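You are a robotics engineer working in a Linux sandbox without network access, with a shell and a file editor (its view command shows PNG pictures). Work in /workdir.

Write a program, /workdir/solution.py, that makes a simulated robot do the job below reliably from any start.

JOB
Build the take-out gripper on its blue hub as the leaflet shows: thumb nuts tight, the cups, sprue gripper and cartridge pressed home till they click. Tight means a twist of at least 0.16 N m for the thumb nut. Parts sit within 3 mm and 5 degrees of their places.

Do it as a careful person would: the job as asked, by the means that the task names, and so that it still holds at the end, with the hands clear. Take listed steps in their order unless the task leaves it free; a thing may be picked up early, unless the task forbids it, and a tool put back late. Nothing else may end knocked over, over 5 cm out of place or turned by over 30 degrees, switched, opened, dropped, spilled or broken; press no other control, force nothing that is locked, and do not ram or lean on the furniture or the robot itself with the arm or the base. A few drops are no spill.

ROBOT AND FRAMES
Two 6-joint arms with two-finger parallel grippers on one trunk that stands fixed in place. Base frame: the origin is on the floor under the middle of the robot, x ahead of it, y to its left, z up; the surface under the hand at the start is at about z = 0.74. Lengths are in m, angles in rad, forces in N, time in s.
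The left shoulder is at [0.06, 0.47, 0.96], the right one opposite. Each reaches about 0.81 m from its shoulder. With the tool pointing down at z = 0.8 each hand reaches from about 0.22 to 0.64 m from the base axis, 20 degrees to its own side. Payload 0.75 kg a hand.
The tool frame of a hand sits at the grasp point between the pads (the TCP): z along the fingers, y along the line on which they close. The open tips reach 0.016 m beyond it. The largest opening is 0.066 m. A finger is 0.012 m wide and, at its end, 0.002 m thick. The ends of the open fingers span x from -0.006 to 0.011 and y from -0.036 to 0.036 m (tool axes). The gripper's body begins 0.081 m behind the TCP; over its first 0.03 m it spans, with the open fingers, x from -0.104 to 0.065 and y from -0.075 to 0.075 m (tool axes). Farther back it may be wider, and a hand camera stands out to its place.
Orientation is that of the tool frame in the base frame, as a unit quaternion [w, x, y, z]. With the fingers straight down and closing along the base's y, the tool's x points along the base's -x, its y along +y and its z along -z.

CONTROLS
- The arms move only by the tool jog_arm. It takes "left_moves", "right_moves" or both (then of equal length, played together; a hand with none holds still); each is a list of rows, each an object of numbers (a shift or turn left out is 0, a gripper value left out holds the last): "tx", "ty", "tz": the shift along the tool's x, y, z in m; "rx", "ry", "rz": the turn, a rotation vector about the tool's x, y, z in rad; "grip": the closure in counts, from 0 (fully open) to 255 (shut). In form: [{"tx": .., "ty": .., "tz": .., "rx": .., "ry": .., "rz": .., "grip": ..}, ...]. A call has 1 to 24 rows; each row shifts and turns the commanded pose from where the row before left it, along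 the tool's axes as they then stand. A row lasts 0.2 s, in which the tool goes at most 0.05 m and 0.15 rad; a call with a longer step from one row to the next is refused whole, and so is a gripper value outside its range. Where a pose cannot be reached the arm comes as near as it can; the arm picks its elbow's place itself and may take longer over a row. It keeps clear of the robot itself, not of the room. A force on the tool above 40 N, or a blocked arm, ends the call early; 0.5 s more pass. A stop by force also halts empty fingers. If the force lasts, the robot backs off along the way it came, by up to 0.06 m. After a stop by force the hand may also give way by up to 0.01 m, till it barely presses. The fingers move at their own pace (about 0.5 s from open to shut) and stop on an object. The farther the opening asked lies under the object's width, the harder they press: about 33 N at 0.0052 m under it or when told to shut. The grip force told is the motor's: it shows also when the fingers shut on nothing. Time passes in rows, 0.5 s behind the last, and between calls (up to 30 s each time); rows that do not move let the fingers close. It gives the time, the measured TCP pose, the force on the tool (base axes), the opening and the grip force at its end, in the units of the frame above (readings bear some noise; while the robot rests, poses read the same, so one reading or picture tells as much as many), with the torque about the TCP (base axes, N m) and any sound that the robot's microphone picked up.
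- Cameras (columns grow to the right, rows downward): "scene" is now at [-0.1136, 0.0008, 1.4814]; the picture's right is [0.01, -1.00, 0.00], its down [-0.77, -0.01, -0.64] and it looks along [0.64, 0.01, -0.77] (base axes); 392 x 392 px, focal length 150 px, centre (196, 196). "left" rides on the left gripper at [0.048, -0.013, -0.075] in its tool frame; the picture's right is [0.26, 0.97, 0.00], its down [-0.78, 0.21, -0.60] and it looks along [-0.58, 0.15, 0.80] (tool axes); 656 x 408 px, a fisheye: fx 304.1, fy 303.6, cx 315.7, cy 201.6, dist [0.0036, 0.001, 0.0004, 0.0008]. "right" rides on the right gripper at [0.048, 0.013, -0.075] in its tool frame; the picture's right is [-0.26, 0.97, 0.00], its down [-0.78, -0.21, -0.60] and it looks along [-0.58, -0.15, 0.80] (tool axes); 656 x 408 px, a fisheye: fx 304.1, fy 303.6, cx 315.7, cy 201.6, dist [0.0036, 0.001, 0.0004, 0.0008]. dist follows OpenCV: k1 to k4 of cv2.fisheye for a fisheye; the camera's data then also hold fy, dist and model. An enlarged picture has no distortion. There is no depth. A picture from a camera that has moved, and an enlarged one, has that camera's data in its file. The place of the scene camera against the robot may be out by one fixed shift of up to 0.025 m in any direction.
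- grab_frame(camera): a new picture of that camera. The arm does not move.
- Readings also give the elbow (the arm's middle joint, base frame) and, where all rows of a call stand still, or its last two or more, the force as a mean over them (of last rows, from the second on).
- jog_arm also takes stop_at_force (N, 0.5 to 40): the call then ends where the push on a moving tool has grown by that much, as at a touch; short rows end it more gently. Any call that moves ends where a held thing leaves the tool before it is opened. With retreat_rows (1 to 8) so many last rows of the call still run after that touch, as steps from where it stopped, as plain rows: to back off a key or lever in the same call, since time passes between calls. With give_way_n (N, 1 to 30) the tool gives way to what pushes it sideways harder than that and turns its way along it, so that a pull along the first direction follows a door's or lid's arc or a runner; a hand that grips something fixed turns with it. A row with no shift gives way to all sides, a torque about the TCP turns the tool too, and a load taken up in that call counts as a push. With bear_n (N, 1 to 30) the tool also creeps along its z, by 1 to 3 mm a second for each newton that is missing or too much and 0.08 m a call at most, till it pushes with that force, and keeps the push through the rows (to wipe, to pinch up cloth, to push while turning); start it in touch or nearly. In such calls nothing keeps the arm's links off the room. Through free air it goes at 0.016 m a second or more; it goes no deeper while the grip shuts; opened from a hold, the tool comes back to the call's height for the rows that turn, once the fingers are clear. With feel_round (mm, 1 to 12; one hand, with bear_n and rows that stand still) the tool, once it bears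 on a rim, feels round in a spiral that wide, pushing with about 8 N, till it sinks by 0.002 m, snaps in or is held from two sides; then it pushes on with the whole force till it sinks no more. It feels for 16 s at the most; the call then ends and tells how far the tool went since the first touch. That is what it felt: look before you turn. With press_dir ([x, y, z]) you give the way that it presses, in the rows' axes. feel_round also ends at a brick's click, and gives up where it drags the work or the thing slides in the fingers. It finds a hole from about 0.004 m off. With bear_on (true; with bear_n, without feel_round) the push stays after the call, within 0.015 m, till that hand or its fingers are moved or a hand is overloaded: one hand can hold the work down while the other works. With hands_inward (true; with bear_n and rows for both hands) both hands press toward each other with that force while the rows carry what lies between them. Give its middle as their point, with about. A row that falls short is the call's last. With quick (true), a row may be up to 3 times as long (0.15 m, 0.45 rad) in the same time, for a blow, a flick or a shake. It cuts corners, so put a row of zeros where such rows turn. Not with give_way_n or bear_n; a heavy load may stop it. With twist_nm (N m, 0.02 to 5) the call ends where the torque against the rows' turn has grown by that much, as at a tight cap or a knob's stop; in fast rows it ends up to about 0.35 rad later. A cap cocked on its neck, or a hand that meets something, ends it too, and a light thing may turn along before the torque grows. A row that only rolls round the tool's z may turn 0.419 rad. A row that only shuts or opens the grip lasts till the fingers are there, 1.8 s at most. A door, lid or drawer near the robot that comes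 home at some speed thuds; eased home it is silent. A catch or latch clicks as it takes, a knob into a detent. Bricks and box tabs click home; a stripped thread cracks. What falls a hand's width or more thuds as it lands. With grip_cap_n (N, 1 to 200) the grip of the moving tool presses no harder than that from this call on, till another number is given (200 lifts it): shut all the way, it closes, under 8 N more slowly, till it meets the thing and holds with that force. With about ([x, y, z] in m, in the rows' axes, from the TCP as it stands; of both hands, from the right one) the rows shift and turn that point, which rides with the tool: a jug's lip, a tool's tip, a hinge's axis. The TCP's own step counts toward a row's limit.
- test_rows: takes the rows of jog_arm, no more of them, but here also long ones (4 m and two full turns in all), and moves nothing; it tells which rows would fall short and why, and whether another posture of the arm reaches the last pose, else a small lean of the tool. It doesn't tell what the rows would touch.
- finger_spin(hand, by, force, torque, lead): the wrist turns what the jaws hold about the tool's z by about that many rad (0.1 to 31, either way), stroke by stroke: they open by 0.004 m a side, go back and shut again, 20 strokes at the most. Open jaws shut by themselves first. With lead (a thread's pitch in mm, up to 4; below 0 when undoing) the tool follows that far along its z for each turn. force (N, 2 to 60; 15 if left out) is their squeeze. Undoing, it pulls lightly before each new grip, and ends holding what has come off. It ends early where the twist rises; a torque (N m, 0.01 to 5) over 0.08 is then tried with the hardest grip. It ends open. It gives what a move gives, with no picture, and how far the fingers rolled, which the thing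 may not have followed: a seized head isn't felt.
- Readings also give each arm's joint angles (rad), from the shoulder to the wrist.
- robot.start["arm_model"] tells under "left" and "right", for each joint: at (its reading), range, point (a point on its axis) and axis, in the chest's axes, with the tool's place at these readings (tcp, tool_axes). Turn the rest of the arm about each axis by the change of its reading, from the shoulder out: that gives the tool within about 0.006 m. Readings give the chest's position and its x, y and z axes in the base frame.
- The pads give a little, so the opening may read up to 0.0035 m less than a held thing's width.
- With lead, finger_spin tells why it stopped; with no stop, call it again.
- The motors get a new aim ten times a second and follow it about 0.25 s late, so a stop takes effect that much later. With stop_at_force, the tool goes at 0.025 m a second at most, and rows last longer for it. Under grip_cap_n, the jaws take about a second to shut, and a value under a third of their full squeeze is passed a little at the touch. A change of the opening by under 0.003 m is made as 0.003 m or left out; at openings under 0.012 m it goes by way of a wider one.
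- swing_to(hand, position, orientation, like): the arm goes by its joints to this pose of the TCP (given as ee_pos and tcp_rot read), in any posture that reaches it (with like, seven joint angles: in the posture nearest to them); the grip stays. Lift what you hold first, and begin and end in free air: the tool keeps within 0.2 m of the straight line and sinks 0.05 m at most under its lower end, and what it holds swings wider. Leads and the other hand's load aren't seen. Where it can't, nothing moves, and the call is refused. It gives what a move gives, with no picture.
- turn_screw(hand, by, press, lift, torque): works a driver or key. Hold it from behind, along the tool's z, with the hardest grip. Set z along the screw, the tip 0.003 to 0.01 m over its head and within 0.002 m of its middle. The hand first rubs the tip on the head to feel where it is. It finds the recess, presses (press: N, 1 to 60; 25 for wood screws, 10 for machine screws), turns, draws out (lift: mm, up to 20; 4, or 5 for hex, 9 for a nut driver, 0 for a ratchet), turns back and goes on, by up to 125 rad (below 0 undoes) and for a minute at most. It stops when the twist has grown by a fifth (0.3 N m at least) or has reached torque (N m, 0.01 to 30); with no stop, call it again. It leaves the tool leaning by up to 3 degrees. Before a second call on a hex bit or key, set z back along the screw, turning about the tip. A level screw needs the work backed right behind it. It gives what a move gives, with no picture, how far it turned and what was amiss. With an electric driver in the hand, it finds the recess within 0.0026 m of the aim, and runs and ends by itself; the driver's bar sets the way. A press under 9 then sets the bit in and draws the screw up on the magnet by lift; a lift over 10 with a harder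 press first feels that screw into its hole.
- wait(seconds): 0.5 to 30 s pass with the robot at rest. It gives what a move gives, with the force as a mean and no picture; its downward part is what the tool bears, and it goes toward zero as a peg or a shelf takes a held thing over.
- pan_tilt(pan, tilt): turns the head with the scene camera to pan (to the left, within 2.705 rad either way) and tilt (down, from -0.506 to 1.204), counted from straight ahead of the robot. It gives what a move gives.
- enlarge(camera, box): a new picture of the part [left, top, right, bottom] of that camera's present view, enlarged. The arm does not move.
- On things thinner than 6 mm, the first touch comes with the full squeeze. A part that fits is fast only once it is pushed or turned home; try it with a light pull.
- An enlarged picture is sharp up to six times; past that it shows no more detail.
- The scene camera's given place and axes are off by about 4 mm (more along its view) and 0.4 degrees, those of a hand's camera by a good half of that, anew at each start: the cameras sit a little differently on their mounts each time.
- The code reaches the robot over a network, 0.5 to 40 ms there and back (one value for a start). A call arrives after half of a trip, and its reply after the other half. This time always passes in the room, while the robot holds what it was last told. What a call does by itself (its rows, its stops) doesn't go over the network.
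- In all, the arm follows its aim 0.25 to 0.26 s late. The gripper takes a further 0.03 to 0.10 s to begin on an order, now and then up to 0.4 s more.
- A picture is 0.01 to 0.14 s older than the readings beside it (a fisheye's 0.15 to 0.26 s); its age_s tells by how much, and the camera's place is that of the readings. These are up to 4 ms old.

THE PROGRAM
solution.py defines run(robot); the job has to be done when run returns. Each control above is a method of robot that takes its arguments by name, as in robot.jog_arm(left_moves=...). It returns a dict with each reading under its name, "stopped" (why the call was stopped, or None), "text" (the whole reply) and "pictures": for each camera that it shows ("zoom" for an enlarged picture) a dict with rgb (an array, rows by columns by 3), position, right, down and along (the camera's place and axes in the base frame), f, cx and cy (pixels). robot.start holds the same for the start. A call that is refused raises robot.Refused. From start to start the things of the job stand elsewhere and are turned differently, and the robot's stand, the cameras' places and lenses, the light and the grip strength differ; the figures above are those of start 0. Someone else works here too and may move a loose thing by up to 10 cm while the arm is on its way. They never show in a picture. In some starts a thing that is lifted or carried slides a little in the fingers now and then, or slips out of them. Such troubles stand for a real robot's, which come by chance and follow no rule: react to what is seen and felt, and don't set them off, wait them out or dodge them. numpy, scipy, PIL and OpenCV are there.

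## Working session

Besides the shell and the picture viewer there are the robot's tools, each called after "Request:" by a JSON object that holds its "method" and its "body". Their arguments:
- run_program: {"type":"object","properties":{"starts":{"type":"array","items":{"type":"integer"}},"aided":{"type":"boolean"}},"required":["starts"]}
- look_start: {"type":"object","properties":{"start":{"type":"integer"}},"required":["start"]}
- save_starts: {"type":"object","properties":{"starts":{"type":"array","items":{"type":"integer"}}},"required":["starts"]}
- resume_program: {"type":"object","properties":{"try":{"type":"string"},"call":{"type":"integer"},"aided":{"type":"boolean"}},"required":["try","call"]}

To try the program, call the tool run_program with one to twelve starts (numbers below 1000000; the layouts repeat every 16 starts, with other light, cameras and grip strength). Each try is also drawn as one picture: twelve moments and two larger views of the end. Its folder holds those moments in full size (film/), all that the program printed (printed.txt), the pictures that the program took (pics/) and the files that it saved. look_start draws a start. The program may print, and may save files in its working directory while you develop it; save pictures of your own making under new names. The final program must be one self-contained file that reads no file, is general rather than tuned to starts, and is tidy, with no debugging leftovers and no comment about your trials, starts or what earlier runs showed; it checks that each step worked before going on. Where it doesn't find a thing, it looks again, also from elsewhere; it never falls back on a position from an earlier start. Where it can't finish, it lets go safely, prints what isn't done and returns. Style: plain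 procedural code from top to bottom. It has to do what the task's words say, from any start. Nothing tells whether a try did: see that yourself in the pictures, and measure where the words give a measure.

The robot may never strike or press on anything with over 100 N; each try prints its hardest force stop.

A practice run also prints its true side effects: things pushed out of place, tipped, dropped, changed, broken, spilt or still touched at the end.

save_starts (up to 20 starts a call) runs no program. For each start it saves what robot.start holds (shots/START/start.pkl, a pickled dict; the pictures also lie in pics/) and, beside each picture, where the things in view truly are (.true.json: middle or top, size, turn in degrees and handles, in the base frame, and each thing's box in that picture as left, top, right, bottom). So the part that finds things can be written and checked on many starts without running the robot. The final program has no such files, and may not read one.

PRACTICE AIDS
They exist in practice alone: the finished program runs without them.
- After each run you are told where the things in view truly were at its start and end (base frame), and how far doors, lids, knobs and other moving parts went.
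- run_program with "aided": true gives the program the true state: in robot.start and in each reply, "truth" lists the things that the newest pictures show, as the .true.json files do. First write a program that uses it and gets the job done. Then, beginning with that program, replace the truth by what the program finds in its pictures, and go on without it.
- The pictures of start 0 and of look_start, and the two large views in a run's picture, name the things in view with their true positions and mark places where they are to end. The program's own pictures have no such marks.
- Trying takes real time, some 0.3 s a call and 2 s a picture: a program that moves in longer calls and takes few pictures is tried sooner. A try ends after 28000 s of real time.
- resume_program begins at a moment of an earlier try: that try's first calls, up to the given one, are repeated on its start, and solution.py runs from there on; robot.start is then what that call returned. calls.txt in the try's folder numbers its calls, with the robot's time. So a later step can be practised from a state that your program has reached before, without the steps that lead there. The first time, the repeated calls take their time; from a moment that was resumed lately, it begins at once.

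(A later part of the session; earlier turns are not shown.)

View /tmp/a.png

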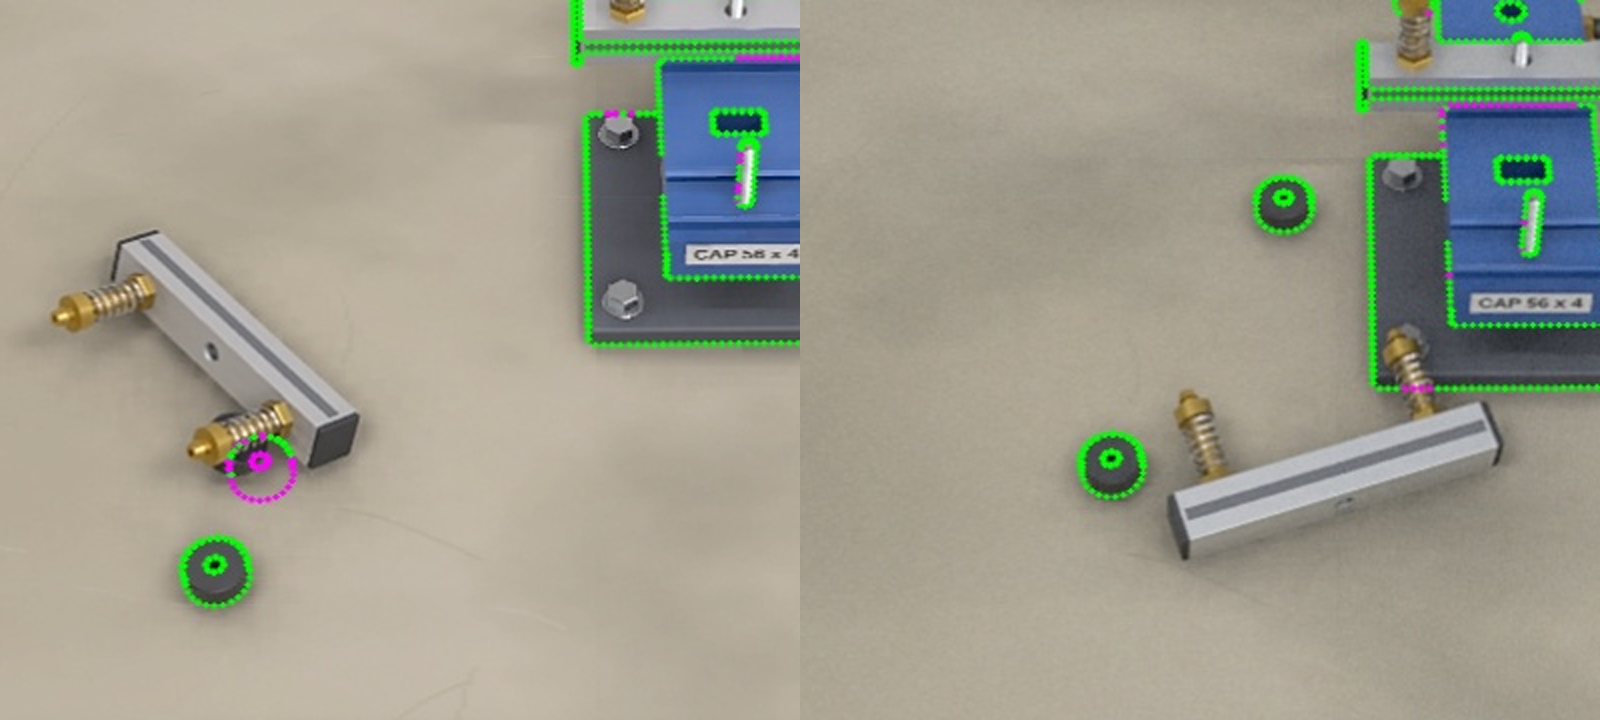

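```bash
cd /workdir && wc -l src/* && cat src/10_geometry* src/20_shapes* src/25_parts*
```

```text
   69 src/10_geometry.py
   70 src/20_shapes.py
   74 src/25_parts.py
  188 src/30_vision.py
  340 src/40_arm.py
   95 src/45_scene.py
  192 src/50_handling.py
  134 src/52_survey.py
  141 src/55_plan.py
  315 src/58_job.py
 1618 total
import itertools

import cv2
import numpy as np
from scipy.spatial import ConvexHull
from scipy.spatial.transform import Rotation

MM = 0.001
DEG = np.pi / 180
UP = np.array([0.0, 0.0, 1.0])


# ---------------------------------------------------------------- poses (4 x 4 matrices)

def pose(place=(0, 0, 0), axes=None):
    T = np.eye(4)
    T[:3, 3] = place
    if axes is not None:
        T[:3, :3] = axes
    return T


def inv(T):
    return pose(-T[:3, :3].T @ T[:3, 3], T[:3, :3].T)


def apply(T, points):
    return np.asarray(points, float) @ T[:3, :3].T + T[:3, 3]


def spin(vector):
    return cv2.Rodrigues(np.asarray(vector, float))[0]


def spin_vector(axes):
    return Rotation.from_matrix(axes).as_rotvec()


def step_pose(step):
    return pose(step[:3], spin(step[3:6]))


def pose_step(T):
    return np.r_[T[:3, 3], spin_vector(T[:3, :3])]


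def upright(place, yaw=0.0):
    return pose(place, spin(UP * yaw))


def shifted(T, shift):
    return pose(T[:3, 3] + shift, T[:3, :3])


def yaw_of(T):
    return np.arctan2(T[1, 0], T[0, 0])


def lean_of(T):
    return np.arccos(np.clip(T[2, 2], -1, 1))


def wrap(angle, period=2 * np.pi):
    return (angle + period / 2) % period - period / 2


def norm(vector):
    return float(np.linalg.norm(vector))


# ---------------------------------------------------------------- shapes: lists of convex solids, given in mm

GROUND, BLUE, ALU, BLACK, BRASS, RED, GREEN, YELLOW, WOOD, NAVY, SLATE, SOOT, PAPER, VAGUE = range(14)
COLOURS = np.array([
    [0.08, -0.15, -0.1], [-0.45, 0.55, -0.7], [0.0, 0.02, 0.0], [0.0, 0.02, -1.3], [0.3, -1.1, -0.5],
    [0.9, -0.35, -0.5], [-0.85, -0.45, -0.8], [0.2, -1.4, -0.2], [0.26, -0.42, -0.1], [-0.45, 0.6, -1.7],
    [0.0, 0.1, -0.9], [0.0, 0.0, -2.3], [0.0, 0.0, 0.45], [0.0, 0.0, 0.0]], np.float32)
COLOUR_SPREAD = np.array([0.2, 0.25, 0.6], np.float32)
CONTRAST = np.linalg.norm((COLOURS[:, None] - COLOURS) / COLOUR_SPREAD, axis=2)
CONTRAST[VAGUE] = CONTRAST[:, VAGUE] = 0


def solid(stuff, corners, sharp=True, cone=None):
    """The convex hull of the corners. Solids that are not sharp only hide what lies behind them."""
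    corners = np.asarray(corners, float) * MM
    hull = ConvexHull(corners)
    lines = []
    if cone is None:
        for face, neighbours in enumerate(hull.neighbors):
            for k, other in enumerate(neighbours):
                if other > face and hull.equations[face, :3] @ hull.equations[other, :3] < 0.99:
                    lines.append(corners[np.delete(hull.simplices[face], k)])
    low, high = corners.min(0), corners.max(0)
    middle = (low + high) / 2
    return {"stuff": stuff, "sharp": sharp, "cone": cone, "lines": lines, "corners": corners, "middle": middle,
            "low": low, "high": high, "faces": corners[hull.simplices],
            "planes": np.unique(np.round(hull.equations, 7), axis=0),
            "radius": np.linalg.norm(corners - middle, axis=1).max()}


def box(stuff, xs, ys, zs, sharp=True):
    return [solid(stuff, [(x, y, z) for x in xs for y in ys for z in zs], sharp)]


def lathe(stuff, profile, x=0.0, y=0.0, sharp=True):
    """A turned body from its (radius, height) profile."""
    angles = np.arange(24) * np.pi / 12
    solids = []
    for (r0, z0), (r1, z1) in zip(profile, profile[1:]):
        if z1 > z0:
            corners = [(x + r * np.cos(a), y + r * np.sin(a), z) for r, z in ((r0, z0), (r1, z1)) for a in angles]
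            solids.append(solid(stuff, corners, sharp, tuple(MM * np.array([x, y, r0, z0, r1, z1]))))
    return solids



def cloud(shape, spacing):
    """Points all over a shape's surface."""
    points = []
    for a, b, c in np.concatenate([solid["faces"] for solid in shape]):
        n = int(max(norm(a - b), norm(b - c), norm(c - a)) / spacing) + 1
        points += [(i * a + j * b + (n - i - j) * c) / n for i in range(n + 1) for j in range(n + 1 - i)]
    points = np.array(points)
    points = points[np.unique(np.round(points / spacing), axis=0, return_index=True)[1]]
    return np.concatenate([points] + [solid["corners"] for solid in shape if not solid["cone"]])


def clearance(points, things, enough=0.02):
    """How far the points stay from the things, a list of (shape, pose); below zero if inside one."""
    least = enough
    for shape, T in things:
        local = apply(inv(T), points)
        low, high = local.min(0), local.max(0)
        for solid in shape:
            if np.all((solid["low"] < high + least) & (solid["high"] > low - least)):
                near = local[np.all((local > solid["low"] - enough) & (local < solid["high"] + enough), 1)]
                if len(near):
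                    least = min(least, (near @ solid["planes"][:, :3].T + solid["planes"][:, 3]).max(1).min())
    return least

def hub_shape():
    """Origin on the table under the square socket, x along the beam toward the round socket."""
    plate = [(i * (59.75 - a), j * (59.75 - b), z) for i in (-1, 1) for j in (-1, 1)
             for a, b, z in ((1, 1, 9.9), (0, 1, 8.9), (1, 0, 8.9), (0, 1, 0.8), (1, 0, 0.8))]
    shape = [solid(SLATE, plate)] + lathe(VAGUE, [(20, 10), (20, 32), (31, 32), (31, 44)], sharp=False)
    shape += box(BLUE, (-62, 112), (-30, 30), (44.3, 66)) + box(VAGUE, (83, 99), (-53, -30), (47, 63), False)
    shape += box(NAVY, (-6.2, 6.2), (-10.2, 10.2), (65, 66.02)) + lathe(NAVY, [(5.85, 65), (5.85, 66.02)], 90.9)
    for x in (-42, 42):
        shape += lathe(ALU, [(2.93, 66), (2.93, 96.7), (2.1, 97.7)], x)
        for side in (-1, 1):
            shape += box(BLUE, (x + side * 10.9, x + side * 14.3), (-30, 30), (66, 70.3))
    return shape


def rail_shape():
    """Origin under the middle hole, y along the rail."""
    shape = box(ALU, (-9.95, 9.95), (-62.3, 62.3), (0, 20)) + box(BLACK, (-9.97, 9.97), (-60.9, 60.9), (7.4, 12.6))
    for side in (-1, 1):
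        y = side * STEM / MM
        shape += box(BLACK, (-9.97, 9.97), (side * 62.3, side * 64.95), (0, 20.02))
        shape += lathe(BRASS, [(7, 20), (7, 24.6)], 0, y, False) + lathe(VAGUE, [(5.6, 24.6), (5.6, 50.3)], 0, y, False)
        shape += lathe(BRASS, [(7.48, 50.3), (7.48, 56.5), (2.6, 56.5), (2.6, 59.6), (3.8, 59.6), (2.9, 63.3)], 0, y)
    return shape


def sprue_gripper_shape():
    """Origin where the body meets its tenon, y along the body's long side."""
    shape = box(GREEN, (-9.35, 9.35), (-15.77, 15.77), (0, 34.2)) + box(VAGUE, (-6, 6), (-10, 10), (-11, 0), False)
    for side in (-1, 1):
        shape += box(BLACK, (-3.53, 3.53), (side * 5.06, side * 9.9), (34.2, 56.4))
    return shape


def finger_shape(side):
    """In the tool frame, with the jaws shut."""
    tip = [(x, side * y, 16.1) for x in (8.1, -1.95) for y in (0, 1.7)]
    tip += [(x, side * y, -37) for x in (18.74, -20.74) for y in (5.16, 24.9)]
    profile = ((18, -36), (25, -43), (27.5, -52), (23, -63), (20, -80), (-25, -80), (-27, -55), (-21.5, -36))
    root = [(x, side * y, z) for x, z in profile for y in (5, 26)]
    return [solid(BLACK, tip), solid(VAGUE, root, False)]


STEM = 43.7 * MM
HUB = hub_shape()
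RAIL = rail_shape()
NUT = lathe(BLACK, [(6.7, 0), (6.7, 5.8), (11.78, 5.8), (11.78, 14.2), (11, 15)]) + lathe(SOOT, [(3.2, 14), (3.2, 15.02)])
CUP = lathe(RED, [(7.95, 0), (7.95, 11), (12.2, 13.7), (12.97, 15.4), (12.2, 17.3), (10, 19), (15.05, 26.3), (15.05, 27)])
SPRUE_GRIPPER = sprue_gripper_shape()
CARTRIDGE = lathe(YELLOW, [(5.97, -11.1), (5.97, 0), (9, 0), (9, 12), (7.97, 12), (7.97, 35.9), (6.6, 38)])
PEG_BOARD = box(WOOD, (-60, 60), (-60, 60), (0, 10))
PARTS_BLOCK = box(WOOD, (-20, 20), (-60, 60), (0, 18))
LEAFLET = [solid(PAPER, [(x, y, z) for y in (-210, 210) for x, z in ((0, 0), (96, 265), (193, 0))])]
FINGERS = {side: finger_shape(side) for side in (-1, 1)}
PALM = (box(VAGUE, (-27, 27), (-75, 75), (-111, -80)) + box(VAGUE, (0, 65), (-30, 30), (-111, -78))
        + box(VAGUE, (-104, 0), (-30, 30), (-160, -81)) + box(VAGUE, (-35, 35), (-40, 40), (-230, -111)))
FINGER_POINTS = {side: cloud(FINGERS[side], 4 * MM) for side in (-1, 1)}
PALM_POINTS = cloud(PALM, 12 * MM)
SHAPES = {"hub": HUB, "cup rail": RAIL, "thumb nut": NUT, "suction cup": CUP, "sprue gripper": SPRUE_GRIPPER,
          "vacuum cartridge": CARTRIDGE, "peg board": PEG_BOARD, "parts block": PARTS_BLOCK, "leaflet": LEAFLET}
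POINTS = {name: cloud(shape, (20 if name == "leaflet" else 5) * MM) for name, shape in SHAPES.items()}
ROUND = ("thumb nut", "suction cup", "vacuum cartridge")


def resting(name, turn):
    """The pose of a part on the table, tipped by a rotation vector in degrees."""
    T = pose(axes=spin(np.array(turn) * DEG))
    return shifted(T, -UP * apply(T, POINTS[name])[:, 2].min())


# How the parts may come to rest: upright, on the side, and otherwise.
RESTS = {name: [resting(name, turn) for turn in [(0, 0, 0)] + turns] for name, turns in {
    "cup rail": [(0, 90, 0)], "thumb nut": [(0, 90, 0), (0, 49, 0), (0, 180, 0)], "suction cup": [(0, 76, 0), (0, 180, 0)],
    "sprue gripper": [(0, 90, 0), (90, 0, 0)], "vacuum cartridge": [(0, 92, 0)]}.items()}
```

```bash
cd /workdir && cat src/30_vision* src/40_arm*
```

```text
# ---------------------------------------------------------------- fitting shapes to pictures

def make_view(picture, camera, cast=(0, 0, 0)):
    """A pinhole picture with its camera's pose and its colours as log(r/g), log(b/g), log(light)."""
    rgb = np.asarray(picture["rgb"], np.float32)
    logs = np.log(cv2.GaussianBlur(rgb, (0, 0), 0.7) + 8)
    light = logs @ np.float32([0.35, 0.45, 0.2])
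    colours = np.dstack([logs[..., 0] - logs[..., 1], logs[..., 2] - logs[..., 1], light - np.percentile(light, 85)])
    return {"rgb": rgb, "colours": (colours - cast).astype(np.float32), "T": camera, "f": picture["f"],
            "centre": np.array([picture["cx"], picture["cy"]])}


def colour_cast(picture):
    """How far a camera's colours are off, going by the bare bench, which is most of what is bright."""
    colours = make_view(picture, None)["colours"]
    return (np.median(colours[colours[..., 2] > -0.5], axis=0) - COLOURS[GROUND]) * [1, 1, 0]


def project(view, points):
    local = apply(inv(view["T"]), points)
    return view["centre"] + view["f"] * local[..., :2] / np.maximum(local[..., 2:], 1e-4)


def rays(view, pixels):
    flat = (np.asarray(pixels, float) - view["centre"]) / view["f"]
    ways = np.concatenate([flat, np.ones_like(flat[..., :1])], -1) @ view["T"][:3, :3].T
    return ways / np.linalg.norm(ways, axis=-1, keepdims=True)


def trace(eye, ways, things):
    """Distance to, and stuff of, the first solid on each ray; things is a list of (shape, pose)."""
    far = np.full(len(ways), np.inf)
    stuff = np.zeros(len(ways), int)
    for shape, T in things:
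        start, local = apply(inv(T), eye), ways @ T[:3, :3]
        for solid in shape:
            to_middle = solid["middle"] - start
            near = np.nonzero(to_middle @ to_middle - np.maximum(local @ to_middle, 0) ** 2 < solid["radius"] ** 2)[0]
            if len(near) == 0:
                continue
            slope = local[near] @ solid["planes"][:, :3].T
            cross = -(solid["planes"][:, :3] @ start + solid["planes"][:, 3]) / np.where(slope == 0, 1e-12, slope)
            enter = np.where(slope < 0, cross, 0).max(1)
            leave = np.where(slope >= 0, cross, np.inf).min(1)
            hit = (enter < leave) & (enter < far[near])
            far[near[hit]] = enter[hit]
            stuff[near[hit]] = solid["stuff"]
    return far, stuff


def outline(shape, eye, spacing):
    """Points and directions along the edges and silhouettes of a shape, in its own frame."""
    points, tangents = [], []
    for solid in shape:
        if not solid["sharp"]:
            continue
        lines = list(solid["lines"])
        if solid["cone"]:
            x, y, r0, z0, r1, z1 = solid["cone"]
            for r, z in ((r0, z0), (r1, z1)):
                a = np.linspace(0, 2 * np.pi, max(8, int(2 * np.pi * r / spacing)), endpoint=False)
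                points.append(np.c_[x + r * np.cos(a), y + r * np.sin(a), np.full(len(a), z)])
                tangents.append(np.c_[-np.sin(a), np.cos(a), np.zeros(len(a))])
            ratio = (r0 + (r1 - r0) * (eye[2] - z0) / (z1 - z0)) / max(np.hypot(eye[0] - x, eye[1] - y), 1e-6)
            if abs(ratio) < 1:
                for a in np.arctan2(eye[1] - y, eye[0] - x) + np.array([-1, 1]) * np.arccos(ratio):
                    lines.append([np.array([x + r * np.cos(a), y + r * np.sin(a), z]) for r, z in ((r0, z0), (r1, z1))])
        for a, b in lines:
            count = int(norm(b - a) / spacing + 0.5)
            if count:
                points.append(a + np.outer((np.arange(count) + 0.5) / count, b - a))
                tangents.append(np.tile((b - a) / norm(b - a), (count, 1)))
    return np.concatenate(points), np.concatenate(tangents)


def visible_edges(view, things, others, gap):
    """Edge points of the things that should show in the view, with the stuff on their two sides."""
    eye = view["T"][:3, 3]
    points, tangents = [], []
    for shape, T in things:
        local_eye = apply(inv(T), eye)
        p, t = outline(shape, local_eye, gap * norm(local_eye) / view["f"])
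        points.append(apply(T, p))
        tangents.append(t @ T[:3, :3].T)
    points, tangents = np.concatenate(points), np.concatenate(tangents)
    pixels = project(view, points)
    along = project(view, points + 0.1 * MM * tangents) - pixels
    distance = np.linalg.norm(points - eye, axis=1)
    length = np.linalg.norm(along, axis=1)
    keep = np.all((pixels > 4) & (pixels < np.array(view["rgb"].shape[1::-1]) - 5), axis=1)
    keep &= ((points - eye) @ view["T"][:3, 2] > 0.01) & (length > 0.02 * MM * view["f"] / distance)
    points, pixels, distance = points[keep], pixels[keep], distance[keep]
    normals = along[keep][:, ::-1] * [1, -1] / length[keep, None]
    aside = normals * np.maximum(1.0, 0.3 * MM * view["f"] / distance)[:, None]
    across = np.concatenate([pixels + step * aside for step in (-1, 0, 1, -2.2, 2.2)])
    far, stuff = (values.reshape(5, -1) for values in trace(eye, rays(view, across), things + others))
    slack = 0.6 * MM + 1.5 * distance / view["f"]
    keep = (far[1] > distance - slack) & (np.maximum(far[0], far[2]) > distance - slack)
    keep &= (CONTRAST[stuff[0], stuff[2]] > 1.0) & (stuff[3] == stuff[0]) & (stuff[4] == stuff[2])
    return {"points": points[keep], "pixels": pixels[keep], "normals": normals[keep],
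            "first": stuff[0, keep], "second": stuff[2, keep]}


def sample(image, pixels):
    shape = pixels.shape[:-1]
    grid = np.ascontiguousarray(pixels.reshape(shape[0], -1, 2), np.float32)
    return cv2.remap(image, grid, None, cv2.INTER_LINEAR, borderMode=cv2.BORDER_REPLICATE).reshape(shape + (3,))


def blend(colours, edges):
    """How far each colour has gone from the stuff on an edge's first side (0) to that on its second (1)."""
    first = COLOURS[edges["first"]]
    change = COLOURS[edges["second"]] - first
    weights = change / COLOUR_SPREAD ** 2
    weights /= np.sum(weights * change, 1, keepdims=True)
    return np.clip(np.einsum("nkc,nc->nk", colours, weights) - np.sum(first * weights, 1, keepdims=True), 0, 1)


def best_shift(view, edges, reach):
    """The shift of the picture, within reach pixels, that puts the most edge points on fitting edges."""
    stride = max(2.0, reach / 18)
    pick = slice(None, None, len(edges["pixels"]) // 250 + 1)
    edges = {key: value[pick] for key, value in edges.items()}
    steps = np.arange(-int(reach / stride), int(reach / stride) + 1) * stride
    shifts = np.stack(np.meshgrid(steps, steps), -1).reshape(-1, 2)
    soft = cv2.GaussianBlur(view["colours"], (0, 0), stride / 3)
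    at = edges["pixels"][:, None] + shifts
    aside = edges["normals"][:, None] * stride
    score = (blend(sample(soft, at + aside), edges) - blend(sample(soft, at - aside), edges)).mean(0)
    return shifts[np.argmax(score * (1 - 0.15 * np.sum(shifts ** 2, 1) / reach ** 2))]


def find_edges(view, edges, reach):
    """For each edge point: how far along its normal the picture's edge lies, and how clear that is."""
    steps = np.arange(-reach - 4, reach + 5.0)
    at = edges["pixels"][:, None] + steps[:, None] * edges["normals"][:, None]
    level = blend(sample(view["colours"], at), edges)
    rise = (level[:, 6:-2] + level[:, 5:-3] - level[:, 3:-5] - level[:, 2:-6]) / 2
    best = np.argmax(np.minimum(rise, 0.6 + 0.2 * rise) * np.exp(-0.5 * (steps[4:-4] / (reach + 1)) ** 2), 1)
    rows = np.arange(len(best))
    strip = sample(view["rgb"], at)[rows[:, None], best[:, None] + np.arange(1, 8)]
    across = strip[:, 5:].mean(1) - strip[:, :2].mean(1)
    slope = np.maximum(np.einsum("nkc,nc->nk", np.diff(strip, axis=1), across), 0) ** 2 + 1e-9
    return steps[4:-4][best] + slope @ np.arange(-2.5, 3) / slope.sum(1), rise[rows, best]


def edge_jacobian(view, edges, T):
    """How a small step of the pose T, in its own frame, moves the edge points along their normals."""
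    local = apply(inv(view["T"]), edges["points"])
    n = edges["normals"]
    gradient = np.c_[n, -np.sum(n * local[:, :2], 1) / local[:, 2]] * view["f"] / local[:, 2:]
    gradient = gradient @ view["T"][:3, :3].T @ T[:3, :3]
    return np.c_[gradient, np.cross(apply(inv(T), edges["points"]), gradient)]


def fit(view, pieces, guess, spread, others=(), reach=0.0):
    """The pose of a rigid group of pieces (shape, pose in the group) that fits the picture's edges.

    spread is the uncertainty of the guess along and about its own axes, reach the distance searched round it.
    Returns the pose, the share of the edge points that were found, and the covariance of the pose."""
    T, others = guess.copy(), list(others)
    prior = np.diag(1 / np.asarray(spread, float) ** 2)
    information, share = prior, 0.0
    scale = view["f"] / norm(T[:3, 3] - view["T"][:3, 3])
    wide = int(np.clip(2.0 * MM * scale, 4, 16))
    for number, window in enumerate(([0] if reach else []) + [wide, wide, wide // 2 + 1, 3, 2]):
        edges = visible_edges(view, [(shape, T @ place) for shape, place in pieces], others, np.clip(MM * scale, 2.5, 6))
        if len(edges["pixels"]) < 12:
            return guess, 0.0, np.linalg.inv(prior)
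        if window == 0:
            offsets = edges["normals"] @ best_shift(view, edges, max(reach * scale, 4))
            clear, noise = np.ones(len(offsets)), [100.0]
        else:
            offsets, clear = find_edges(view, edges, window)
            noise = np.geomspace(max(window / 2, 0.7), max(window / 8, 0.7), 6)
        J = edge_jacobian(view, edges, T)
        drift = pose_step(inv(guess) @ T)
        step = np.zeros(6)
        for width in noise:
            weights = np.clip(3 * clear - 0.3, 0, 1) / (1 + ((offsets - J @ step) / width) ** 2) ** 2
            weights *= min(1, 60 / len(weights)) / (0.5 if window else 3.0) ** 2
            information = J.T @ (weights[:, None] * J) + prior
            step = np.linalg.solve(information, J.T @ (weights * offsets) - prior @ drift)
        T = T @ step_pose(step)
        share = float(np.mean((clear > 0.15) & (np.abs(offsets - J @ step) < max(1.2, 0.25 * MM * scale))))
    return T, share, np.linalg.inv(information)


# ---------------------------------------------------------------- the arms
# The world frame is the hub's. Each arm learns how its readings map into it from its own looks at the hub.

JOINTS = [0, 1, 3, 4, 5, 6]
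GIVE = np.array([11.0, 2.8, 2.7, 10.0, 8.0, 100.0]) * 1e-3        # rad per N m
STICK = np.array([4.0, 1.0, 1.0, 2.5, 2.5, 6.0]) * 1e-3           # rad of friction without load
LOAD_STICK = np.array([0.0, 0.55, 0.65, 0.0, 0.0, 0.0])           # friction as a share of the load
LINKS = [(1, 0.79, 1, 2, 0.68), (2, 0.32, 2, 4, 0.35), (3, 0.41, 2, 4, 0.84), (4, 0.77, 4, 6, 0.54)]
WRIST = 0.2
REACH = 0.595                                                     # from shoulder to wrist, with something to spare
STRETCH = 0.602
TABLE = 0.74
OPEN = 0.066
PINCH = pose([3 * MM, 0, 14 * MM])                                # between the fingertips, in the tool frame
MAP_SPREAD = np.array([0.03, 0.03, 0.02, 0.08, 0.008, 0.008, 0.04, 0.04, 0.04, 0.005, 0.005, 0.005])


class Trouble(Exception):
    """A step did not work."""


def quaternion_axes(q):
    return Rotation.from_quat([q[1], q[2], q[3], q[0]]).as_matrix()


def camera_pose(picture):
    axes = np.array([picture["right"], picture["down"], picture["along"]]).T
    return pose(picture["position"], Rotation.from_matrix(axes).as_matrix())


def make_arm(robot, hand):
    start, model = robot.start, robot.start["arm_model"][hand]
    chest = pose(start["chest position"], np.array(start["chest axes"]).T)
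    axes = np.array(model["axis"])[JOINTS] @ chest[:3, :3].T
    tool = chest @ pose(model["tcp"], Rotation.from_matrix(np.array(model["tool_axes"]).T).as_matrix())
    arm = {"robot": robot, "hand": hand, "at": np.array(model["at"])[JOINTS], "range": np.array(model["range"])[JOINTS],
           "points": apply(chest, np.array(model["point"])[JOINTS]), "axes": axes / np.linalg.norm(axes, axis=1)[:, None],
           "tool": tool, "lens": start["pictures"][hand], "mount": inv(tool) @ camera_pose(start["pictures"][hand]),
           "base": pose(UP * -TABLE), "map": np.zeros(12), "cast": np.zeros(3), "sightings": [], "aim": None,
           "way": np.zeros(6), "bias": np.zeros((2, 6)), "held": None, "heard": ""}
    note(arm, start)
    return arm


def forward(arm, q):
    """The tool's pose as the readings give it, its Jacobian, and the torques of the arm's weight."""
    R, shift = np.eye(3), np.zeros(3)
    axes, points = np.empty((6, 3)), np.empty((7, 3))
    for j in range(6):
        axes[j], points[j] = R @ arm["axes"][j], R @ arm["points"][j] + shift
        R = R @ spin(arm["axes"][j] * (q[j] - arm["at"][j]))
        shift = points[j] - R @ arm["points"][j]
    T = pose(shift, R) @ arm["tool"]
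    points[6] = T[:3, 3]
    weight = np.zeros(6)
    for last, mass, a, b, share in LINKS:
        lever = (points[a] + share * (points[b] - points[a]) - points[:last + 1])
        weight[:last + 1] += 9.81 * mass * (axes[:last + 1, 1] * lever[:, 0] - axes[:last + 1, 0] * lever[:, 1])
    return T, np.r_[np.cross(axes, points[6] - points[:6]).T, axes.T], weight


def inverse(arm, T, q):
    """Joint angles near q that give the pose T, and how far they miss it."""
    q = np.array(q, float)
    for _ in range(25):
        now, J, _ = forward(arm, q)
        error = np.r_[T[:3, 3] - now[:3, 3], spin_vector(T[:3, :3] @ now[:3, :3].T)]
        if np.abs(error).max() < 2e-6:
            break
        step = np.linalg.solve(J.T @ J + 1e-6 * np.eye(6), J.T @ error)
        q += step * min(1, 0.3 / np.abs(step).max())
        q[[2, 4]] = np.maximum(q[[2, 4]], [0.25, 0.15])
    return q, np.abs(error).max()


def note(arm, reply):
    hand = arm["hand"]
    read = pose(reply[hand + "_ee_pos"], quaternion_axes(reply[hand + "_tcp_rot"]))
    q = np.array(reply[hand + "_joint angles"])[JOINTS]
    T, J, _ = forward(arm, q)
    weights = np.array([6.0, 6.0, 6.0, 1.0, 1.0, 1.0])
    error = weights * np.r_[read[:3, 3] - T[:3, 3], spin_vector(read[:3, :3] @ T[:3, :3].T)]
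    J = weights[:, None] * J
    arm["q"] = q + np.linalg.solve(J.T @ J + np.eye(6), J.T @ error)
    arm["width"], arm["squeeze"] = reply[hand + "_gripper_width"], reply[hand + "_finger_force"]
    arm["force"] = np.array(reply.get(hand + "_mean force", reply[hand + "_force"]))
    arm["torque"] = np.array(reply[hand + "_ft_torque"])
    arm["heard"] += " " + str(reply.get("heard", ""))


def mapping(arm, values):
    """The base in the world, the joints' true offsets, and the hand's twist on the wrist."""
    return upright(values[:3], values[3]) @ arm["base"], np.r_[0, values[4:9]], pose(axes=spin(values[9:]))


def tool_pose(arm, q=None):
    """Where the tool truly is, in the world."""
    base, offsets, twist = mapping(arm, arm["map"])
    return base @ forward(arm, (arm["q"] if q is None else q) + offsets)[0] @ twist


def shoulder(arm):
    return apply(mapping(arm, arm["map"])[0], arm["points"][1])


def play(arm, q):
    """How near the joints come to their ends."""
    return min((q - arm["range"][:, 0]).min(), (arm["range"][:, 1] - q).min())


def joints_for(arm, T, q=None):
    """The joint readings, near q, at which the tool truly is at T; None if it can't get there."""
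    base, offsets, twist = mapping(arm, arm["map"])
    to_wrist = T[:3, 3] - WRIST * T[:3, 2] - shoulder(arm)
    if norm(to_wrist) > STRETCH + 0.001:
        return None
    if q is None:
        bearing = np.arctan2(to_wrist[1], to_wrist[0])
        side = np.sign(arm["axes"][0, 2])
        q = np.array([side * (bearing - yaw_of(base)), 0.5, 1.3, 0, 1.2, side * wrap(bearing - heading_of(T))])
    q, miss = inverse(arm, inv(base) @ T @ inv(twist), q + offsets)
    q = q - offsets
    return q if miss < 1e-4 and play(arm, q) > 0.01 else None


def within_reach(arm, T, reach=REACH, most=40 * DEG):
    """T, leant toward the shoulder about the fingertips as far as it takes to reach it."""
    tips, home = (T @ PINCH)[:3, 3], shoulder(arm)
    axis = np.cross(UP, home - tips)
    lean = pose(tips, spin(axis / norm(axis) * most / 40)) @ pose(-tips)
    for _ in range(40):
        if norm(T[:3, 3] - WRIST * T[:3, 2] - home) < reach:
            break
        T = lean @ T
    return T


def learn(arm, seen, covariance):
    """Take in a look at the hub that showed the tool at the pose seen."""
    covariance = covariance + np.diag([0.4 * MM] * 3 + [0.1 * DEG] * 3) ** 2
    arm["sightings"].append((arm["q"].copy(), seen, np.linalg.cholesky(np.linalg.inv(covariance)).T))

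    def misfit(values):
        base, offsets, twist = mapping(arm, values)
        errors = [scale @ pose_step(inv(T) @ base @ forward(arm, q + offsets)[0] @ twist) for q, T, scale in arm["sightings"]]
        return np.concatenate(errors + [values / MAP_SPREAD])

    for _ in range(3):
        error = misfit(arm["map"])
        J = np.array([(misfit(arm["map"] + step) - error) / 1e-6 for step in 1e-6 * np.eye(12)]).T
        arm["map"] = arm["map"] - np.linalg.lstsq(J, error, rcond=None)[0]


def lag(arm, q, way, force=(0, 0, 0)):
    """How far each joint rests from its aim after a move in the given way, with the tool pushing by force."""
    _, J, weight = forward(arm, q)
    load = GIVE * (weight - J[:3].T @ np.asarray(force, float))
    bias = np.where(way == 0, arm["bias"].mean(0), arm["bias"][(way > 0).astype(int), np.arange(6)])
    return load - way * (STICK + LOAD_STICK * np.abs(load)) + bias


def counts(width):
    return int(round(np.clip(255 * (1 - width / OPEN), 0, 255)))


def between(A, B, stride, turn):
    """Poses on the straight way from A to B, without A."""
    shift, rotation = B[:3, 3] - A[:3, 3], spin_vector(A[:3, :3].T @ B[:3, :3])
    count = int(max(norm(shift) / stride, norm(rotation) / turn)) + 1
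    return [pose(A[:3, 3] + shift * k / count, A[:3, :3] @ spin(rotation * k / count)) for k in range(1, count + 1)]


def swing(arm, q, push=0.0):
    """Go by the joints: unlike a jog, this sets the commanded pose exactly. Returns why it was stopped, or None.

    A joint that need not turn is aimed at the middle of its friction, so that it stays where it is."""
    arm["way"] = np.sign(q - arm["q"]) * (np.abs(q - arm["q"]) > 3e-4)
    arm["aim"] = forward(arm, q - lag(arm, q, arm["way"], -UP * push))[0]
    x, y, z, w = Rotation.from_matrix(arm["aim"][:3, :3]).as_quat().tolist()
    reply = arm["robot"].swing_to(hand=arm["hand"], position=arm["aim"][:3, 3].tolist(), orientation=[w, x, y, z],
                                  like=np.insert(q, 2, 0.0).tolist())
    note(arm, reply)
    note(arm, arm["robot"].wait(seconds=0.5))                     # the arm comes to rest only after the call
    return reply["stopped"]


def glide(arm, q):
    """A short swing in free air; the next one allows for a share of what the joints fell short or overshot."""
    before = arm["q"]  # DBG
    stopped = swing(arm, q)
    log("       glide", (q - before) * 1000, "->", (arm["q"] - q) * 1000, "bias", arm["bias"][(arm["way"] > 0).astype(int), np.arange(6)] * 1000)  # DBG
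    miss = np.clip(arm["q"] - q, -0.008, 0.008) * np.abs(arm["way"])
    index = (arm["way"] > 0).astype(int), np.arange(6)
    arm["bias"][index] = np.clip(arm["bias"][index] + 0.2 * miss, -0.012, 0.012)
    return stopped


def send(arm, aims, rests=1, **options):
    """Take the commanded pose through the aims (joint angles). Returns why it was stopped, or None."""
    rows = []
    for aim in aims:
        for T in between(arm["aim"], forward(arm, aim)[0], 0.048, 0.145):
            step = np.round(pose_step(inv(arm["aim"]) @ T), 4)
            arm["aim"] = arm["aim"] @ step_pose(step)
            rows.append(dict(zip(("tx", "ty", "tz", "rx", "ry", "rz"), step.tolist())))
    rows += [{"tz": 0.0}] * rests
    for first in range(0, len(rows), 24):
        reply = arm["robot"].jog_arm(**{arm["hand"] + "_moves": rows[first:first + 24]}, **options)
        note(arm, reply)
        if reply["stopped"]:
            swing(arm, arm["q"])
            return reply["stopped"]
    return None


def reaching(arm, T, q):
    q = joints_for(arm, within_reach(arm, T, STRETCH, 5 * DEG), q)
    if q is None:
        raise Trouble("the %s hand cannot reach its next pose" % arm["hand"])
    return q


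def move(arm, *stops, speed=0.12, free=True, **options):
    """Take the tool straight through the stops, the joints' sag and friction allowed for."""
    q, last, way, aims = arm["q"], tool_pose(arm), np.zeros(6), []
    for stop in stops:
        for T in between(last, stop, speed * 0.2, 0.13):
            after = reaching(arm, T, q)
            way = np.where(np.abs(after - q) > 5e-4, np.sign(after - q), way)
            q = after
            aims.append(q - lag(arm, q, way))
        last = stop
    stopped = send(arm, aims, **options)
    return glide(arm, q) if free and not stopped else stopped


def settle(arm, T, within):
    """Correct the tool's pose in free air till the fingertips are within that distance of where T has them."""
    for _ in range(8):
        if norm(((tool_pose(arm) - T) @ PINCH)[:3, 3]) < within:
            break
        glide(arm, reaching(arm, T, arm["q"]))


def sink(arm, point, target, beyond, steer):
    """Turn the upper arm to bring a point of the tool so far under the target; each millimetre is about a newton.

    To steer, the shoulder swings and the wrist nods as well. The elbow, which is the least exact, is left alone."""
    here, joints = apply(tool_pose(arm), point), np.eye(6)[[0, 1, 4]]
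    J = np.array([apply(tool_pose(arm, arm["q"] + 1e-3 * joint), point) - here for joint in joints]).T / 1e-3
    turns = np.linalg.solve(J, target - UP * beyond - here)
    turns[::2] *= steer & (np.abs(turns) * np.linalg.norm(J, axis=0) > 0.3 * MM)[::2]
    if swing(arm, arm["q"] + turns @ joints, 2.5 * (beyond > 0)):
        raise Trouble("the %s hand was stopped at the seat" % arm["hand"])


def set_jaws(arm, width, **options):
    rows = [{"grip": counts(width)}] + [{"tz": 0.0}] * 2
    note(arm, arm["robot"].jog_arm(**{arm["hand"] + "_moves": rows}, **options))


def heading_of(tool):
    return np.arctan2(-tool[0, 1], tool[1, 1])


def hand_pose(place, heading, tilt):
    """The tool with its fingertips at place, leaning by tilt so that it points toward heading, jaws level."""
    axes = spin(UP * heading) @ spin([0, -tilt, 0]) @ np.diag([-1.0, 1.0, -1.0])
    return pose(place, axes) @ inv(PINCH)


def hand_points(width):
    return np.concatenate([PALM_POINTS] + [FINGER_POINTS[side] + [0, side * width / 2, 0] for side in (-1, 1)])


# ---------------------------------------------------------------- the hand cameras

def fingers(arm, tool):
    return [(FINGERS[side], tool @ pose([0, side * arm["width"] / 2, 0])) for side in (-1, 1)]


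def corners(things):
    return np.concatenate([apply(T, solid["corners"]) for shape, T in things for solid in shape])


def fisheye_pixels(arm, camera, points):
    local = apply(inv(camera), points)
    radius = np.maximum(np.hypot(local[:, 0], local[:, 1]), 1e-9)
    lens = arm["lens"]
    return [lens["cx"], lens["cy"]] + lens["f"] * (np.arctan2(radius, local[:, 2]) / radius)[:, None] * local[:, :2]


def close_up(arm, points, margin):
    """An enlarged picture from the hand's camera that takes in the points."""
    pixels = fisheye_pixels(arm, tool_pose(arm) @ arm["mount"], points)
    height, width = arm["lens"]["rgb"].shape[:2]
    low = np.clip(pixels.min(0) - margin, [width / 2 - 220, 0], [width / 2 + 110, height - 110])
    high = np.clip(pixels.max(0) + margin, low + 110, [width / 2 + 220, height])
    return arm["robot"].enlarge(camera=arm["hand"], box=[int(v) for v in (*low, *high)])["pictures"]["zoom"]


def look(arm, points, margin=25):
    return make_view(close_up(arm, points, margin), tool_pose(arm) @ arm["mount"], arm["cast"])


def calibrate_camera(arm):
    """Find how the camera truly sits on the hand, from where it sees the open fingers over the bench."""
    tool = tool_pose(arm)
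    picture = close_up(arm, apply(tool, [(x, y, z) for x, z in ((0.008, 0.016), (-0.012, -0.012)) for y in (-0.036, 0.036)]), 25)
    arm["cast"] = colour_cast(picture)
    view = make_view(picture, tool @ arm["mount"], arm["cast"])
    spread = [2.5 * MM] * 3 + [0.15 * DEG] * 3
    seen, share, _ = fit(view, fingers(arm, np.eye(4)), tool, spread, reach=7 * MM)
    seen, share, _ = fit(view, fingers(arm, np.eye(4)), seen, spread)
    debug(view, fingers(arm, seen), [], "fingers %.2f %s cast %s" % (share, mmdeg(inv(tool) @ seen), arm["cast"]))  # DBG
    if share > 0.7:
        arm["mount"] = inv(seen) @ view["T"]
    return share > 0.7


def sight_hub(arm, others):
    """Learn from a look at the hub where the hand truly is."""
    tool = tool_pose(arm)
    view = look(arm, corners([(HUB, np.eye(4))]))
    others, fits = fingers(arm, tool) + others, []
    for turn, rise, wide in [(0, 0, 0.008)] + [(turn, rise, 0.05) for rise in (0, 12, -12) for turn in (0, 3, -3, 6, -6)]:
        hub = upright(UP * rise * MM, turn * DEG)
        for reach in (wide, 0.008, 0):
            hub, share, covariance = fit(view, [(HUB, np.eye(4))], hub, [0.01] * 3 + [0.04] * 3, others, reach)
        fits.append((share, hub, covariance))
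        if share > 0.85:
            break
    share, hub, covariance = max(fits, key=lambda found: found[0])
    seen = inv(hub) @ tool
    debug(view, [(HUB, hub)], others, "hub %.2f %s" % (share, mmdeg(inv(tool) @ seen)))  # DBG
    R, (x, y, z) = seen[:3, :3].T, seen[:3, 3]
    carry = np.block([[R, R @ np.array([[0, z, -y], [-z, 0, x], [y, -x, 0]])], [np.zeros((3, 3)), R]])
    if share > 0.6:
        learn(arm, seen, carry @ covariance @ carry.T)
```

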